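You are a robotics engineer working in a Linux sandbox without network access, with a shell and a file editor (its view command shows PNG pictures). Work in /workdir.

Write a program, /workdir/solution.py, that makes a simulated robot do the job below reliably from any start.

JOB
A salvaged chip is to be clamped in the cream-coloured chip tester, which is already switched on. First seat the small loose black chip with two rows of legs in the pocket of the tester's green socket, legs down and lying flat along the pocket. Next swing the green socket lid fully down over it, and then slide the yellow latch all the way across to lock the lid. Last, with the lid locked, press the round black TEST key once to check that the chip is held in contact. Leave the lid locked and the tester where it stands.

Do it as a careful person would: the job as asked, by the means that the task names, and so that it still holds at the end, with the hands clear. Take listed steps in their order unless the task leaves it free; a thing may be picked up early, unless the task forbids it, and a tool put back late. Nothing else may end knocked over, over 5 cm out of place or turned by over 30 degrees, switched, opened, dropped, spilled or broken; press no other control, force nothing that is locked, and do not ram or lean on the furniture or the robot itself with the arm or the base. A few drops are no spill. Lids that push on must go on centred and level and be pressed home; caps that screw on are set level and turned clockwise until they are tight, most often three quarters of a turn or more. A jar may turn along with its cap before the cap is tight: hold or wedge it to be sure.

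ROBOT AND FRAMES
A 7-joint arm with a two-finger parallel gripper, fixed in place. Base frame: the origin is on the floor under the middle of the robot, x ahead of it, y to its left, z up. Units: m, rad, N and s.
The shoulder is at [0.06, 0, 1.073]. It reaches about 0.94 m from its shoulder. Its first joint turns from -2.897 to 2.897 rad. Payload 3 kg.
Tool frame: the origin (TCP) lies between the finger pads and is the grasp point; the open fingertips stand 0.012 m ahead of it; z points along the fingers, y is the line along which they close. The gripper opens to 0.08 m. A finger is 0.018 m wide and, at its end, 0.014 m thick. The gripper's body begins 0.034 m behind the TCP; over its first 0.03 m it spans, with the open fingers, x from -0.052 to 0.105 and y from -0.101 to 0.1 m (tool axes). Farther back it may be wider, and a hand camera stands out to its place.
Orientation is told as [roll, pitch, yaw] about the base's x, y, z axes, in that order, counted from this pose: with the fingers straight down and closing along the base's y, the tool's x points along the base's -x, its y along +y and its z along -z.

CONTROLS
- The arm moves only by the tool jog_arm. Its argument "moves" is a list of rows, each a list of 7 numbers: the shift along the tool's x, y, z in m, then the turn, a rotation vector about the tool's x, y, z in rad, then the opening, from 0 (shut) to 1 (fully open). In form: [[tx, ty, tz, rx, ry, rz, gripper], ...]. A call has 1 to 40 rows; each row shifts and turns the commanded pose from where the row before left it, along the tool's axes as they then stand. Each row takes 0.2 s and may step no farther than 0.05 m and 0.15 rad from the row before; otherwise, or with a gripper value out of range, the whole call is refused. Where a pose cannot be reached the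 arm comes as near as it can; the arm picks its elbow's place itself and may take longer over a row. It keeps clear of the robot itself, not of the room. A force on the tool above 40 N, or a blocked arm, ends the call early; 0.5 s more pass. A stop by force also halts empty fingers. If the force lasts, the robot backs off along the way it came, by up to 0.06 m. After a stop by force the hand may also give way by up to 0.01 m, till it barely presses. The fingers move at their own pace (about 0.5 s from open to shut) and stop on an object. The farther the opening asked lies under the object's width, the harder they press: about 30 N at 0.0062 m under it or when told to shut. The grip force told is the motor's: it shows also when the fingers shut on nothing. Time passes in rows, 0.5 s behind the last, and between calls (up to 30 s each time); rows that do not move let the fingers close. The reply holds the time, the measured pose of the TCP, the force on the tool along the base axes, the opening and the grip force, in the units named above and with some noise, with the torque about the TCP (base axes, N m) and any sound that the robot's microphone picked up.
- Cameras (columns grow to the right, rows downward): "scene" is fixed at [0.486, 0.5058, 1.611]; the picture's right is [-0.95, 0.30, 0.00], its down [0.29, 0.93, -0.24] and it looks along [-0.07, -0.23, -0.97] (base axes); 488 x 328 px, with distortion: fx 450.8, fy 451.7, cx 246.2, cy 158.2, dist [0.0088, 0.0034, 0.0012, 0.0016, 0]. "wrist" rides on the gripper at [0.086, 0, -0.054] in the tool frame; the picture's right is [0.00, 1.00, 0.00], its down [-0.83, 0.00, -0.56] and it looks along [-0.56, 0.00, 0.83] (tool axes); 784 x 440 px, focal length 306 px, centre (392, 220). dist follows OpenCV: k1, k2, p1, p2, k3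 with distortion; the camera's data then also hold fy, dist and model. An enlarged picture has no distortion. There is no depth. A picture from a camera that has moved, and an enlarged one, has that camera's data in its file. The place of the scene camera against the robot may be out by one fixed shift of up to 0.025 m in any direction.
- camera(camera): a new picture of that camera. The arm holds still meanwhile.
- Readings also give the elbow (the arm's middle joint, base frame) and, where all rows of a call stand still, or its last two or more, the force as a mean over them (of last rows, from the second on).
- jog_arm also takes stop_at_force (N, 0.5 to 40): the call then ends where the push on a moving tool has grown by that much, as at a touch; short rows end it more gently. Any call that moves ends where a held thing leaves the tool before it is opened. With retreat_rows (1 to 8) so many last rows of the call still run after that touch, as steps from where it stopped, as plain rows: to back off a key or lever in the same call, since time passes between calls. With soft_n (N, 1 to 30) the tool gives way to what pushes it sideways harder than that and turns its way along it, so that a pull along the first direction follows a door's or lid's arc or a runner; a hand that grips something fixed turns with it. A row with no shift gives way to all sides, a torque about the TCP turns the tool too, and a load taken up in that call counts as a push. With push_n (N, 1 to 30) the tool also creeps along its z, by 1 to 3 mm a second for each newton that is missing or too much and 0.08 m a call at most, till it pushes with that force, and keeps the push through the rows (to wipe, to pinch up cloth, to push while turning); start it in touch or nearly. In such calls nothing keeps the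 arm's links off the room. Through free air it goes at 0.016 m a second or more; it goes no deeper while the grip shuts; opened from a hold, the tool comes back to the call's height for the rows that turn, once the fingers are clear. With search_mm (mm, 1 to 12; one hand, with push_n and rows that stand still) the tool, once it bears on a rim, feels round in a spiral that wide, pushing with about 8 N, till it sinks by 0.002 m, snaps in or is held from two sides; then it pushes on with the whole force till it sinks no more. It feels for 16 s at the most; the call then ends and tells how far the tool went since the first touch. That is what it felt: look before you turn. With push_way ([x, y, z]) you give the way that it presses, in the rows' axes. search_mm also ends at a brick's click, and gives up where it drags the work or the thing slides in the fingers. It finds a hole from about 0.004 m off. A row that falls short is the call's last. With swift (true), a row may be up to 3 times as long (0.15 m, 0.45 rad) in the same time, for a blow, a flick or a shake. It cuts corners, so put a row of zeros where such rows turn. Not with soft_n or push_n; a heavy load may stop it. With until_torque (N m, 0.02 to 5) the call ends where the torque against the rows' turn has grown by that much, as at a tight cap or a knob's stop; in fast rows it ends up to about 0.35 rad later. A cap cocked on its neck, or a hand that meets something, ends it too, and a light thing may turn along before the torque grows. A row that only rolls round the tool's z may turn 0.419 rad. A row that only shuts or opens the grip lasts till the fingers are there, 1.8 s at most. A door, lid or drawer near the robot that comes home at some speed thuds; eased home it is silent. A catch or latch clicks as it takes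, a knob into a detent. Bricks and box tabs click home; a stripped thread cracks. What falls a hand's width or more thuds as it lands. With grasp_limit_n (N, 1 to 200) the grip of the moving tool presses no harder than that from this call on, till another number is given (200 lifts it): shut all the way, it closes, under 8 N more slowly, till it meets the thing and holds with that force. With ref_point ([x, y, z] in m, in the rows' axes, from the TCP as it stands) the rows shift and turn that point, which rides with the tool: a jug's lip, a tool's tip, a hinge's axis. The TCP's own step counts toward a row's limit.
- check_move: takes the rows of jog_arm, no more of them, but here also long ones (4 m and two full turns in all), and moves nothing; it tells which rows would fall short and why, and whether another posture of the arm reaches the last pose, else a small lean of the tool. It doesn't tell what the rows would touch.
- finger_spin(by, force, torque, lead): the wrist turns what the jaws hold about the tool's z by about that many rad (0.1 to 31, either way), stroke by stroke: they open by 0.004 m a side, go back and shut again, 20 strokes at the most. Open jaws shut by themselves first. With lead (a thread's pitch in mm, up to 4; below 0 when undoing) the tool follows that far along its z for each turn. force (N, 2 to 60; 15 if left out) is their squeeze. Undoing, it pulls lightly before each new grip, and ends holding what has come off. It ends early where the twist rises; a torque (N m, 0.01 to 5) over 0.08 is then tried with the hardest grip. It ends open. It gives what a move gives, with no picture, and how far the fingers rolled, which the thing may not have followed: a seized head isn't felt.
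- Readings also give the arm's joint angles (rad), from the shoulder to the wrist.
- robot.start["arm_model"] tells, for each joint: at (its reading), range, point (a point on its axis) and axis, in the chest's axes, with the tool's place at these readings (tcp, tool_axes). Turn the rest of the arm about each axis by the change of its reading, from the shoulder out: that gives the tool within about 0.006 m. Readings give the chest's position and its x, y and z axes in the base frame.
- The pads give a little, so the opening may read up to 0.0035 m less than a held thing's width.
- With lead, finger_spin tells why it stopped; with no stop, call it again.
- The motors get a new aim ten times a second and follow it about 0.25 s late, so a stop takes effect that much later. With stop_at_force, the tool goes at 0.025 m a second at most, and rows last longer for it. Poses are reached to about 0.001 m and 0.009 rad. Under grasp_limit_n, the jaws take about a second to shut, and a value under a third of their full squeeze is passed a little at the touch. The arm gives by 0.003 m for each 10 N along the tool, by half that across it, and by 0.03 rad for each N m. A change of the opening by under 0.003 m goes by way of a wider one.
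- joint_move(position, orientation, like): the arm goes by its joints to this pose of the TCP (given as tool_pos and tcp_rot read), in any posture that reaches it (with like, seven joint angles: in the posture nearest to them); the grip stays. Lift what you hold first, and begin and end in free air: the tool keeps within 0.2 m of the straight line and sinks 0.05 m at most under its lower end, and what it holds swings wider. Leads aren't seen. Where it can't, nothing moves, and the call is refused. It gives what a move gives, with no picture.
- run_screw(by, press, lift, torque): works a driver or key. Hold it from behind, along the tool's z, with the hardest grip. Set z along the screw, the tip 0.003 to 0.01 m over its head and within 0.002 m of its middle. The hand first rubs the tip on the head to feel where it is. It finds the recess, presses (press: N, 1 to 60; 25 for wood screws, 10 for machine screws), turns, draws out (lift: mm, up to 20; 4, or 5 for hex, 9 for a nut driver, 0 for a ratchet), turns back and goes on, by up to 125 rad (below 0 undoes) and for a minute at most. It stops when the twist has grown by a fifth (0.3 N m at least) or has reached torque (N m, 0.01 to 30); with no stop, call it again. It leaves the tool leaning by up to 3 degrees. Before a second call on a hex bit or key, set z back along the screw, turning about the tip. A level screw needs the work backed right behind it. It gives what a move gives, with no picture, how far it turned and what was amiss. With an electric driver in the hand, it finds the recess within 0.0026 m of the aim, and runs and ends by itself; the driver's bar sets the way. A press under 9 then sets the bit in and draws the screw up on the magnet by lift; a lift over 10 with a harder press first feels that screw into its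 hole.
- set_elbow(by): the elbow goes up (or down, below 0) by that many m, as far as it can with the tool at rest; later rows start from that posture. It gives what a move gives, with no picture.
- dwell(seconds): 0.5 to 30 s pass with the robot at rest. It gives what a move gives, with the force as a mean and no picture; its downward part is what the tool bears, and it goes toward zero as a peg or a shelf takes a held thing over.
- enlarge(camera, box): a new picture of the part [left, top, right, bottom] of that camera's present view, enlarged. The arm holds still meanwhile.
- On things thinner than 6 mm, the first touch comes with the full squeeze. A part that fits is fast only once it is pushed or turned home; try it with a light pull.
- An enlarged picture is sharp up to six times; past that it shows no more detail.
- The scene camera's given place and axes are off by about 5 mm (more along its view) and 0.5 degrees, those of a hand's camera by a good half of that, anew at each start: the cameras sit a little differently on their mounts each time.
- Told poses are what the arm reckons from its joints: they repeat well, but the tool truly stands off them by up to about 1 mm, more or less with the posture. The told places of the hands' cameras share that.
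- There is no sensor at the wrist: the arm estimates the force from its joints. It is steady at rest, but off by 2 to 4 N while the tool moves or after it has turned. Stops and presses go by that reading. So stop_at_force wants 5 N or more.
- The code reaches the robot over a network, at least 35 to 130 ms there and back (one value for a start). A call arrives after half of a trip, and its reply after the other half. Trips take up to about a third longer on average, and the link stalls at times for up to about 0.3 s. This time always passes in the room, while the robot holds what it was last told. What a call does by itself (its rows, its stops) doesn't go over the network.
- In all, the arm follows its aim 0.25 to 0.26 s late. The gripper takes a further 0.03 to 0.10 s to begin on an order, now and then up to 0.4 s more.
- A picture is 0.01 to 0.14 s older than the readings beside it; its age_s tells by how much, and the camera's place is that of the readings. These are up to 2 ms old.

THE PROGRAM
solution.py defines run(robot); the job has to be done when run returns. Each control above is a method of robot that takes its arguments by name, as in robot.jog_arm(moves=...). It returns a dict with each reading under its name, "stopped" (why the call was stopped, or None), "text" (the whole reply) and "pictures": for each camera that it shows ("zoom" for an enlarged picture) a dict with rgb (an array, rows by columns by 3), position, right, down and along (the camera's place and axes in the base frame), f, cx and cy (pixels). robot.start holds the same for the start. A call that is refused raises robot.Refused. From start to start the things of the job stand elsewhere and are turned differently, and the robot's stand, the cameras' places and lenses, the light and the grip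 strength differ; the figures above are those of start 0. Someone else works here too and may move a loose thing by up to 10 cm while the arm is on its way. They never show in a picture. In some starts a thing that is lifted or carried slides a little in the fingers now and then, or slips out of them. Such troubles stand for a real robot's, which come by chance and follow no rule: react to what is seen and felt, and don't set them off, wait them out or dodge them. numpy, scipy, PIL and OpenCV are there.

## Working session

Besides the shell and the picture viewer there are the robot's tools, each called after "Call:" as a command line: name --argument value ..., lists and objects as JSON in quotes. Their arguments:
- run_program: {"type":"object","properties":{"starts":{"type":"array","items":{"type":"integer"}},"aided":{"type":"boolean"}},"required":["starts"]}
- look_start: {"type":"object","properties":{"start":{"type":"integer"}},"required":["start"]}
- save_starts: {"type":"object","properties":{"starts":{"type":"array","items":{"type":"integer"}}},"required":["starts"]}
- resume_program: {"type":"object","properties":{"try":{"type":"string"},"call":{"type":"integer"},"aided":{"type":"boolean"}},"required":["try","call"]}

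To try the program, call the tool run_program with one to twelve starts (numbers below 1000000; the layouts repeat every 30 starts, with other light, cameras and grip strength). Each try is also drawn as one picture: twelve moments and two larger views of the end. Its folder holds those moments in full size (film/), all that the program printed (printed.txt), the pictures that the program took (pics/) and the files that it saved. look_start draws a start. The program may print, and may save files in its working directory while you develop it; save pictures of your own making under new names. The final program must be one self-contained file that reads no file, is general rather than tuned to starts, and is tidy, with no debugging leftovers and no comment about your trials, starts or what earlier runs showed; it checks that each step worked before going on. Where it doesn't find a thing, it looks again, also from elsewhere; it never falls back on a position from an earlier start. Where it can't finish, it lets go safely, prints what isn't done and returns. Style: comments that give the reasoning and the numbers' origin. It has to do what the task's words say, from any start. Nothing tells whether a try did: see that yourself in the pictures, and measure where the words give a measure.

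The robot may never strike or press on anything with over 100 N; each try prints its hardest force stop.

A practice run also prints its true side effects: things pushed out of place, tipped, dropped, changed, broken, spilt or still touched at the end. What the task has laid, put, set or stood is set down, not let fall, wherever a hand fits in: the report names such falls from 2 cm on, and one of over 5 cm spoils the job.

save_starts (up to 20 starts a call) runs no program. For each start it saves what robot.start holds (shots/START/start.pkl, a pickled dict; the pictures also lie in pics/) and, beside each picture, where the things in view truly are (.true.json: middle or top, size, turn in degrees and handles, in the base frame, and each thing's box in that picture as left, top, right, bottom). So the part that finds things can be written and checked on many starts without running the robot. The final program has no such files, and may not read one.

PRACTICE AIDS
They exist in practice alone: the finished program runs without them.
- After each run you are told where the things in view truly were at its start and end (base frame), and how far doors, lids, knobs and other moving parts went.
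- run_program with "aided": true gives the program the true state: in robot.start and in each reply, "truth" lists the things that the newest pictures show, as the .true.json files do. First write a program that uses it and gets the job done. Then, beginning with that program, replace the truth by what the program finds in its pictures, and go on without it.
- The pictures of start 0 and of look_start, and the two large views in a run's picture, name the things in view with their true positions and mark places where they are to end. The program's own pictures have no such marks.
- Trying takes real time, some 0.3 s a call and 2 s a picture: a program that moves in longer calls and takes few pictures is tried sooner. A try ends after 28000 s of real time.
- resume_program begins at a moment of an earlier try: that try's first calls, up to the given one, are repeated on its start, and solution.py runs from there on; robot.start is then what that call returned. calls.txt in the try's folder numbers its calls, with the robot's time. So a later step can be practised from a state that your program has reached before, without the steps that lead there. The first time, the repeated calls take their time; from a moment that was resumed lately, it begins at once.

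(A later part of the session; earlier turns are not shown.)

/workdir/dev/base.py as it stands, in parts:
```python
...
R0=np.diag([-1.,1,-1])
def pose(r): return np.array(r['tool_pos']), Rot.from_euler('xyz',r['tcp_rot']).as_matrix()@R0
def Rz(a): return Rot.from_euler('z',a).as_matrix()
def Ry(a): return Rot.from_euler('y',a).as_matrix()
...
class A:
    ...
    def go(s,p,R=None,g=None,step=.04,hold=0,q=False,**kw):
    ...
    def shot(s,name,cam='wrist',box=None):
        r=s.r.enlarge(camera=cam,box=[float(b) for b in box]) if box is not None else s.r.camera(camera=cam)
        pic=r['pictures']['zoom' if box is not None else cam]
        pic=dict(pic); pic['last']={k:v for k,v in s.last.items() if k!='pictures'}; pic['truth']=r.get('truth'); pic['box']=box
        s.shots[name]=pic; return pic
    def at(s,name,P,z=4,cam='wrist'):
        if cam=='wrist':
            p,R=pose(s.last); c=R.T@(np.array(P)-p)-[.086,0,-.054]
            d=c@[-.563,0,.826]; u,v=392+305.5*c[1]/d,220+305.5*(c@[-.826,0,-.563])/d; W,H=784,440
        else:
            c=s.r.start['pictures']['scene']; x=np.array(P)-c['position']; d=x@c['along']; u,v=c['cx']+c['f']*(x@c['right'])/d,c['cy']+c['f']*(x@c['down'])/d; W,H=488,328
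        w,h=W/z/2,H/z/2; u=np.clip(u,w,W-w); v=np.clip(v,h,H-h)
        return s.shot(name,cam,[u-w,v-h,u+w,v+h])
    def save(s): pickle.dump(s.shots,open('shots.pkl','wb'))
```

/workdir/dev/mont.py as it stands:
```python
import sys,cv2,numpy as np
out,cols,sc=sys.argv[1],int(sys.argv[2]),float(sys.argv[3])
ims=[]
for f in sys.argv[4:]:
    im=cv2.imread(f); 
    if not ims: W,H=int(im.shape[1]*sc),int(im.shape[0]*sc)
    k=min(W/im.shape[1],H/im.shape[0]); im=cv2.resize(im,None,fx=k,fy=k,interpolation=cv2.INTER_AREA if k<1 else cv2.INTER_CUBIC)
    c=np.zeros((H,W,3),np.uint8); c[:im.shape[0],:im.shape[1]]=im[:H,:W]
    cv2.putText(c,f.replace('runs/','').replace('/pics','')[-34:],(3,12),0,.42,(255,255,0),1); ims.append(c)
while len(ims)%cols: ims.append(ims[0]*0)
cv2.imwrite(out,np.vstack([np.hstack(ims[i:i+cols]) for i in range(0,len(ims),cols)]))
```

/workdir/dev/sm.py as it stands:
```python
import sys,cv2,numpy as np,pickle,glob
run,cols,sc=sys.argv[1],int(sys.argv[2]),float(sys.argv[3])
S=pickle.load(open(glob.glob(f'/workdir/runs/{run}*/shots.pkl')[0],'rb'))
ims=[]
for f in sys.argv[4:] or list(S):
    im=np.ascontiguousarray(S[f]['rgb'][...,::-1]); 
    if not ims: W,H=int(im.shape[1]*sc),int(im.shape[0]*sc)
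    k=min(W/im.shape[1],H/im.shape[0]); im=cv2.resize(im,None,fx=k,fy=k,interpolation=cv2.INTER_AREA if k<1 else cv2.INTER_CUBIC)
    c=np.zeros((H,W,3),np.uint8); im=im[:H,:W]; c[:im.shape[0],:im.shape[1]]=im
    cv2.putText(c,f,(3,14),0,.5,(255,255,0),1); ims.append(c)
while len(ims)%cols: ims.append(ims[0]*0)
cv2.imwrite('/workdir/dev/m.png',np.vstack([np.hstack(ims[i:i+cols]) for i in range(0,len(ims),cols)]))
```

Call:
run_program --starts '[0]' --aided true

```text
start 0: the program ran to its end; ended at 55 s after 60 calls; force stops 1, the hardest at 40 N; side effects: none; picture: runs/006_start0/film.png
truly, at the start (base frame, m): logic chip middle [0.505, 0.471, 0.743], turned -68.0 degrees; test socket top [0.645, 0.4, 0.774], turned -90.0 degrees; test socket lid middle [0.667, 0.4, 0.806], turned to 100.0 degrees (shut 0.0, open 100.0); test socket latch middle [0.626, 0.433, 0.785], slid to 0.0 (shut 0.007, open 0.0); test key middle [0.588, 0.365, 0.776], slid to -0.0 (shut 0.0, open 0.002)
truly, at the end (base frame, m): logic chip middle [0.645, 0.401, 0.779], turned -89.0 degrees; test socket top [0.645, 0.4, 0.774], turned -90.0 degrees; test socket lid middle [0.667, 0.4, 0.806], turned to 100.0 degrees (shut 0.0, open 100.0); test socket latch middle [0.626, 0.433, 0.785], slid to 0.0 (shut 0.007, open 0.0); test key middle [0.588, 0.365, 0.776], slid to -0.0 (shut 0.0, open 0.002); supply trimmer middle [0.646, 0.356, 0.777], turned to 120.0 degrees (shut 0.0, open 240.0); chip tester switch middle [0.585, 0.425, 0.779], slid to 0.01 (shut 0.0, open 0.01); chip tester middle [0.64, 0.4, 0.763], turned -90.0 degrees; hot plate dial middle [0.906, 0.3, 0.771], turned to 0.0 degrees (shut 0.0, open 180.0); small blue board middle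 [0.924, 0.465, 0.742], turned -84.0 degrees; spare circuit board middle [0.79, 0.695, 0.761], turned -90.0 degrees; hot plate middle [0.98, 0.34, 0.781], turned -90.0 degrees; perfboard middle [0.924, 0.6, 0.741], turned -90.0 degrees; dusty filter middle [0.978, 0.57, 0.848], turned -90.0 degrees; black test lead middle [0.795, 0.068, 0.747]; fume fan middle [1.0, 0.57, 0.821], turned -90.0 degrees
truly, parts that move: test socket lid turns from 0 (shut) to 100 (open) degrees: 100 at the start, 100 to 100 on the way, 100 at the end; test socket latch slides from 7 (shut) to 0 (open) mm: 0 at the start, 0 to 0 on the way, 0 at the end; test key slides from 0 (shut) to 2 (open) mm: -0 at the start, -0 to -0 on the way, -0 at the end; chip tester switch slides from 0 (shut) to 10 (open) mm: 10 at the start, 10 to 10 on the way, 10 at the end; supply trimmer turns from 0 (shut) to 240 (open) degrees: 120 at the start, 120 to 120 on the way, 120 at the end; hot plate dial turns from 0 (shut) to 180 (open) degrees: 0 at the start, 0 to 0 on the way, 0 at the end; fume fan switch slides from 0 (shut) to 10 (open) mm: 0 at the start, 0 to 0 on the way, 0 at the end
1 
t 40.4 at [0.5032 0.4704 0.7552] err [0.1 0.2 0.4] [ 2. -1. -2.] None F [-0.1, 0.2, 0.1] w 0.0187 11.8 
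t 41.7 at [0.5036 0.4708 0.7752] err [0.5 0.6 0.4] [ 1. -1. -2.] None F [1.4, 0.5, -1.3] w 0.0187 11.3 
t 42.7 at [0.5024 0.4695 0.8244] err [-0.7 -0.7 -0.4] [ 0. -0. -2.] None F [-0.4, -0.3, -1.7] w 0.0187 11.8 
t 44.1 at [0.6433 0.4005 0.8242] err [0.4 0.5 0.4] [4. 1. 1.] None F [-1.1, 0.5, -1.0] w 0.0187 12.0 
t 45.6 at [0.6431 0.3997 0.7933] err [ 0.2 -0.3  0.5] [ 2. -1.  2.] None F [0.6, 0.1, 1.2] w 0.0187 11.6 
t 46.4 at [0.643  0.3997 0.7922] err [ 0.1 -0.3  0.4] [ 2. -1.  2.] None F [0.9, 0.3, 0.8] w 0.0187 11.1 
t 47.2 at [0.6431 0.3998 0.7918] err [ 0.2 -0.2  1. ] [ 2. -1.  2.] None F [0.8, 0.3, 2.1] w 0.0187 11.6 
t 48.0 at [0.6432 0.3998 0.7918] err [ 0.3 -0.2  2. ] [ 4. -1.  3.] None F [0.1, -0.2, 4.2] w 0.0187 11.2 
t 48.7 at [0.6437 0.3999 0.7915] err [ 0.8 -0.1  2.7] [ 4. -3.  3.] None F [-0.1, -0.6, 5.2] w 0.0187 11.0 
t 49.5 at [0.6438 0.3999 0.7915] err [ 0.9 -0.1  3.7] [ 4. -3.  3.] None F [-0.2, -0.6, 5.4] w 0.0187 11.4 
t 50.3 at [0.6434 0.4    0.7906] err [0.5 0.  3.8] [ 4. -5.  1.] None F [0.9, -1.9, 6.7] w 0.0187 11.9 
t 51.0 at [0.6435 0.4001 0.7905] err [0.6 0.1 4.7] [ 5. -5.  1.] None F [0.6, -1.9, 7.2] w 0.0187 11.6 
t 52.0 at [0.6432 0.3999 0.7901] err [ 0.3 -0.1  5.3] [ 4. -3.  1.] stopped in row 1: the force on the tool passed its limit at 40 N (the readings are from after the stop); the commanded pose is now the measured one F [0.6, -1.5, 1.5] w 0.0187 11.7 
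time: 52.0
tool_pos: [0.6432, 0.3999, 0.7901]
tcp_rot: [0.004, -0.178, 0.0]
ft_force: [0.6, -1.5, 1.5]
wrist_torque: [0.0, -0.03, 0.09]
width: 0.0187
grip_force: 11.7
joint angles: [0.862, 0.838, -0.274, 1.655, 0.183, 0.534, 0.538]
elbow: [0.264, 0.2041, 1.225]
joints allow a turn about the tool's z of: [1.92, -4.887]
chest position: [-0.0001, -0.0001, 1.073]
chest axes: [[1.0, 0.0, 0.0001], [0.0, 1.0, 0.0001], [-0.0001, -0.0001, 1.0]]
stops so far: 1, the hardest at 40 N
stopped in row 1: the force on the tool passed its limit at 40 N (the readings are from after the stop); the commanded pose is now the measured one
t 53.4 at [0.6434 0.4006 0.7901] err [ 0.2  0.7 -1. ] [0. 0. 0.] None F [0.9, -1.5, -0.2] w 0.0265 0.1 
t 54.5 at [0.6334 0.4003 0.8576] err [ 0.5  0.3 -1.2] [-0.  2.  2.] None F [0.2, 1.3, -1.0] w 0.0265 0.1 
[{'name': 'logic chip', 'centre': [0.645, 0.401, 0.779], 'size': [0.019, 0.008, 0.006], 'yaw': -89.0, 'tilt': 9, 'foot_top_z': [0.774, 0.783]}]
```

```bash
cd /workdir; python3 dev/sm.py 006 2 1 tz0 tz2 tz5 tz12 tz8 t12; cp dev/m.png dev/m2.png; python3 dev/sm.py 006 2 1 c0 c3 c4 p1 p2 p4
```

```text
(no output)
```

View /workdir/dev/m2.png

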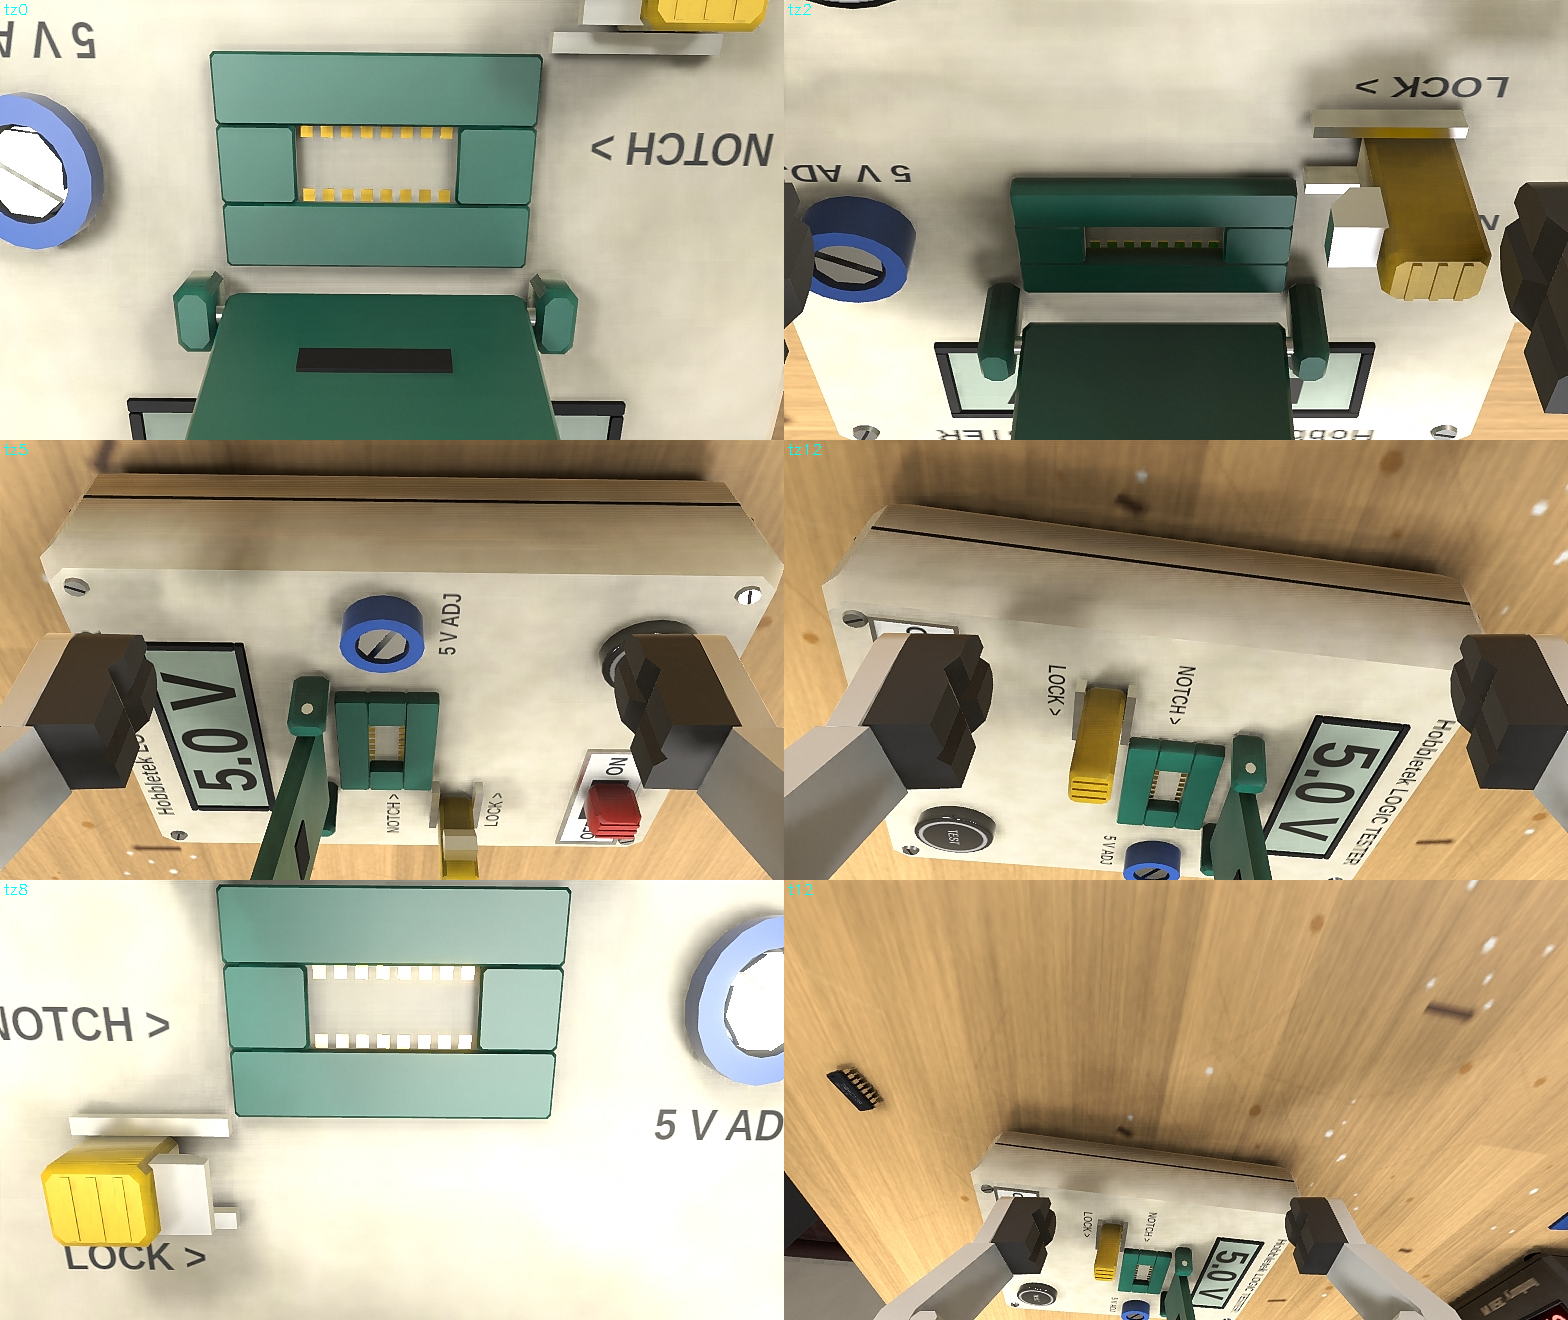

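View /workdir/dev/m.png

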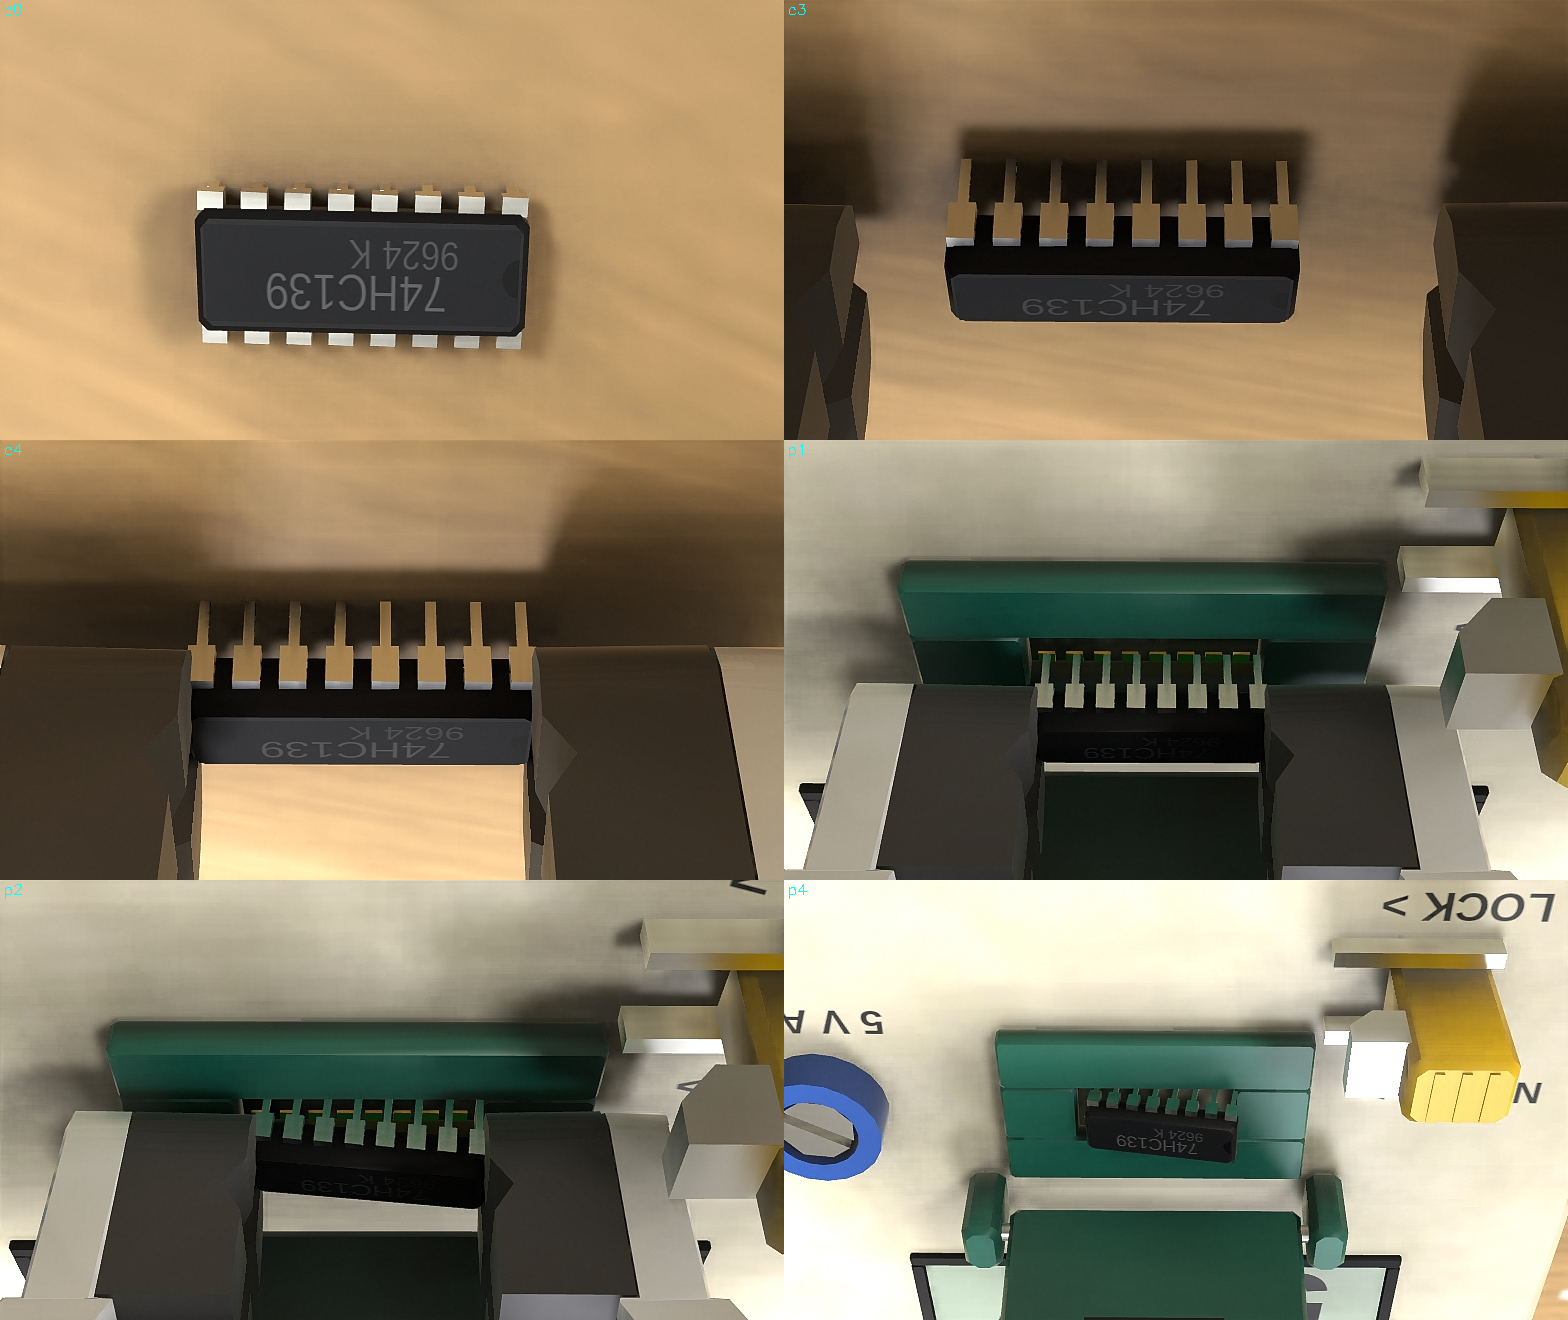

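```bash
cd /workdir
python3 - <<'E'
import pickle,numpy as np,cv2
np.set_printoptions(precision=5,suppress=True,linewidth=160)
P=[];Rs=[];ims=[]
for s in range(30):
    d=pickle.load(open(f'/workdir/shots/{s}/start.pkl','rb')); m=d['arm_model']; w=d['pictures']['wrist']
    R=np.array(m['tool_axes']).T; p=np.array(d['tool_pos'])
    P.append(R.T@(w['position']-p)); Rs.append(R.T@np.array([w['right'],w['down'],w['along']]).T)
    ims.append(cv2.resize(np.hstack([w['rgb'][295:420,175:290],w['rgb'][295:420,490:605]]),None,fx=1.4,fy=1.4))
print(np.mean(P,0),np.std(P,0));print(np.mean(Rs,0),np.std(Rs,0)); print({k:v for k,v in w.items() if k!='rgb'})
cv2.imwrite('/workdir/dev/m.png',np.vstack([np.hstack(ims[i:i+5]) for i in range(0,30,5)])[...,::-1])
E
```

```text
[ 0.08635  0.0001  -0.05453] [0.00055 0.00062 0.00015]
[[-0.00045 -0.82689 -0.56234]
 [ 1.      -0.00042 -0.00019]
 [-0.00008 -0.56234  0.82689]] [[0.00076 0.00049 0.00071]
 [0.00001 0.0009  0.00089]
 [0.001   0.00071 0.00049]]
{'position': array([0.0988, 0.4979, 1.1242]), 'right': array([ 0.0007,  1.    , -0.0001]), 'down': array([ 0.8277, -0.0006,  0.5612]), 'along': array([ 0.5612, -0.0005, -0.8277]), 'f': 305.5, 'cx': 392.0, 'cy': 220.0, 'age_s': 0.092}
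```

View /workdir/dev/m.png

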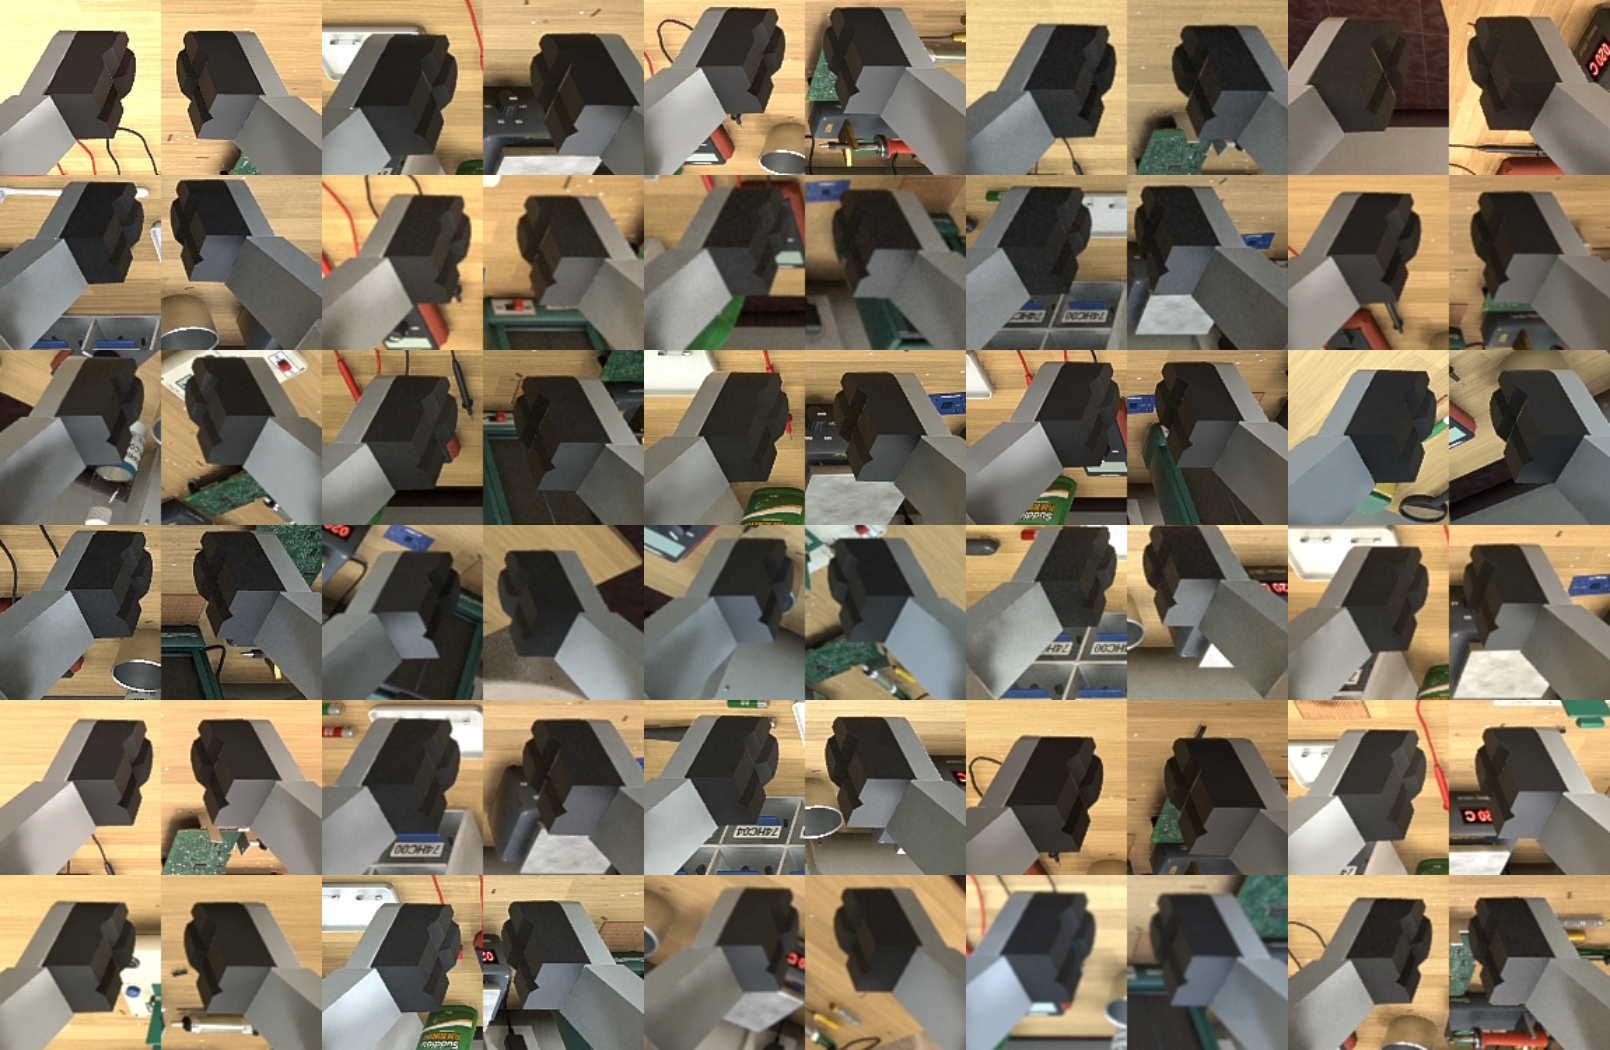

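```bash
cd /workdir; python3 - <<'E'
import sys; sys.path.insert(0,'dev')
from base import *
M=np.array([[0,1,0],[-.8269,0,-.5623],[-.5623,0,.8269]]).T
for run in('005','006'):
  S=pickle.load(open(f'runs/{run}_start0/shots.pkl','rb'))
  for k,w in S.items():
    if k[0]=='h' or k[:2] in('tz','fl','fr'):continue
    p,R=pose(w['last']); print(k,R.T@(w['position']-p)*1e3,Rot.from_matrix(R.T@np.array([w['right'],w['down'],w['along']]).T@M.T).as_rotvec()*1e3,w['f'])
for s in range(8):
    d=pickle.load(open(f'/workdir/shots/{s}/start.pkl','rb')); m=d['arm_model']; w=d['pictures']['wrist'];p,R=pose(d)
    print(s,R.T@(w['position']-p)*1e3,Rot.from_matrix(R.T@np.array([w['right'],w['down'],w['along']]).T@M.T).as_rotvec()*1e3,(p-m['tcp']-d['chest position'])*1e3)
E
```

```text
f1 [ 85.9883  -0.8356 -54.3739] [ 0.7937 -0.8818 -0.1498] 305.5
f0.6 [ 85.9883  -0.8356 -54.3739] [ 0.8351 -0.882  -0.0717] 305.5
f0.3 [ 85.9881  -0.8354 -54.4739] [ 0.7937 -0.8818 -0.1498] 305.5
f0 [ 85.9881  -0.8354 -54.4739] [ 0.8218 -0.8818 -0.1911] 305.5
t0 [ 86.3982  -0.8648 -54.0018] [-0.0397 -1.1629  0.6983] 305.5
t1 [ 86.1901  -0.5637 -54.4737] [ 0.1662 -0.7452  1.7562] 305.5
t2 [ 86.2891  -0.7372 -54.1743] [ 0.3715 -1.2414 -0.1296] 305.5
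t4 [ 87.092    0.0452 -54.2745] [0.0049 1.0229 1.7125] 305.5
t5 [ 87.5275   0.0596 -54.7385] [1.3333 1.5442 3.5763] 305.5
t8 [ 86.0206   0.312  -54.0571] [-0.5917 -0.7035 -0.5589] 305.5
t12 [ 85.6864  -0.4238 -54.2287] [-0.9095 -1.1858  0.9368] 305.5
c0 [ 86.855   -1.1234 -54.2288] [ 1.5058 -1.4923  2.2979] 1832.7
c1 [ 86.3708  -0.1089 -54.4732] [ 0.4098 -0.9402  0.7572] 1832.7
c2 [ 86.7554  -0.7544 -54.3311] [ 1.719  -1.2301 -0.235 ] 1832.7
c3 [ 86.4651  -0.6571 -54.481 ] [-0.0473 -0.7906  0.3196] 1832.7
c4 [ 86.6106  -0.6038 -54.4067] [ 1.8649 -0.9536  0.3347] 1834.0
c5 [ 86.4125  -0.6571 -54.7764] [ 0.2404 -0.6674  0.606 ] 1834.0
p0 [ 86.7552  -0.7839 -54.0388] [ 2.726  -2.7605  0.1769] 611.0
p1 [ 86.3357  -0.6025 -54.2562] [ 0.9814 -1.6821  0.9622] 1222.1
p2 [ 86.3061  -0.4818 -54.5457] [ 0.8713 -1.8715  0.1565] 1222.1
p3 [ 86.3238  -0.7822 -54.4484] [ 1.4143 -0.6684 -0.0288] 1222.1
p4 [ 86.2832  -0.4928 -54.5527] [ 1.5825 -2.5685  1.5994] 1222.1
0 [ 86.2616  -0.8483 -54.4385] [-1.0022 -0.9237  1.6205] [0.  0.  0.1]
1 [ 86.1986  -0.6636 -54.4014] [-0.1721  1.2235 -0.7984] [ 0.1  0.  -0.2]
2 [ 86.3   1.  -54.6] [-0.1195 -0.999   0.0132] [-0.1  0.   0.1]
3 [ 87.0988  -0.6742 -54.5   ] [-1.0249  1.      0.7958] [0.3 0.2 0.1]
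4 [ 86.   -0.8 -54.6] [-0.4316  0.9989 -0.8597] [-0.2  0.   0.1]
5 [ 86.8  -0.1 -54.2] [-0.7155 -0.2216  1.0375] [-0.1 -0.   0.3]
6 [ 86.3   0.9 -54.7] [ 0.689  -0.7211  1.6852] [-0.  -0.1  0. ]
7 [ 85.8988  -0.5626 -54.6012] [-0.48    0.5017  0.1986] [-0.1 -0.3 -0.1]
```

```bash
cd /workdir; cat >> dev/base.py <<'E'
def T(a,n):
    for t in a.last.get('truth',[]):
        if t['name']==n: a.known[n]=t
    return a.known.get(n)
def ori(yaw,tilt): return Rz(yaw)@Ry(tilt)@R0
def stretch(p,R):
    d=R.T@(np.array([.06,0,1.073])-p)+[0,0,.207]
    return np.hypot(np.hypot(d[0],d[1])-.088,d[2])
class B(A):
    def __init__(s,robot): A.__init__(s,robot); s.yaw=0;s.tilt=0;s.known={}
    def to(s,tip,yaw=None,tilt=None,**kw):
        yaw=s.yaw if yaw is None else yaw; tilt=s.tilt if tilt is None else tilt
        n=int(abs(yaw-s.yaw)/1.5)+1; t0=s.p+s.R[:,2]*.012
        for i in range(1,n+1):
            k=i/n;R=ori(s.yaw+(yaw-s.yaw)*k,s.tilt+(tilt-s.tilt)*k); s.go(t0+(tip-t0)*k-R[:,2]*.012,R,**kw)
        s.yaw,s.tilt=yaw,tilt
E
cat dev/base.py - > solution.py <<'E'
def run(robot):
    a=B(robot)
    s=T(a,'test socket');S=np.array(s['top']);ty=s['yaw']*D;RT=Rz(ty)
    C0=np.array(T(a,'logic chip')['centre'])
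    def chk(w):
        nonlocal C0
        c=T(a,'logic chip');C=np.array(c['centre'])
        if np.linalg.norm(C-C0)>.002: print('MOVED',w,C0,C,c['yaw'],'t',a.last['time'],'tcp',a.p); C0=C; return True
    a.at('sc',C0,6,'scene')
    a.to(S+RT@[0,.03,.12],ty+90*D,25*D,hold=2,q=1);a.shot('over');chk('over')
    a.shot('fl',box=[128,288,340,407]);a.shot('fr',box=[444,288,656,407])
    a.to(S+RT@[0,.03,.07],None,0,hold=2,q=1);a.at('t0',S,2.5);chk('t0')
    a.to(S+RT@[0,-.01,.065],None,-10*D,q=1)
    a.to(S+RT@[0,-.005,.035],None,-10*D,hold=2,q=1);a.at('t1',S,2.5);chk('t1')
    a.to(S+RT@[0,-.01,.12],q=1)
    for k in range(2):
        C=C0.copy();az=np.arctan2(C[1],C[0]-.06);r=np.hypot(C[1],C[0]-.06)
        if r>.77:
            u=np.array([np.cos(az),np.sin(az),0])
            a.to(C+[0,0,.12]-u*.05,az+np.pi,30*D,hold=2,q=1); a.shot(f'w{k}')
            if chk('w'):continue
            a.at('c0',C,6);a.to(C+[0,0,.06]-u*.01,hold=2);
        else:
            y=T(a,'logic chip')['yaw']*D+np.pi/2; y=az+(y-az+1.2)%np.pi-1.2
            a.to(C+[0,0,.12]+Rz(y)@[.04,0,0],y,0,hold=2,q=1);a.shot(f'w{k}')
            if chk('w'):continue
            a.at('c0',C,6);a.to(C+[0,0,.06],g=.4,hold=2,q=1)
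        a.at('c1',C,6)
        if not chk('c1'):break
    a.save()
E
```

```text
(no output)
```

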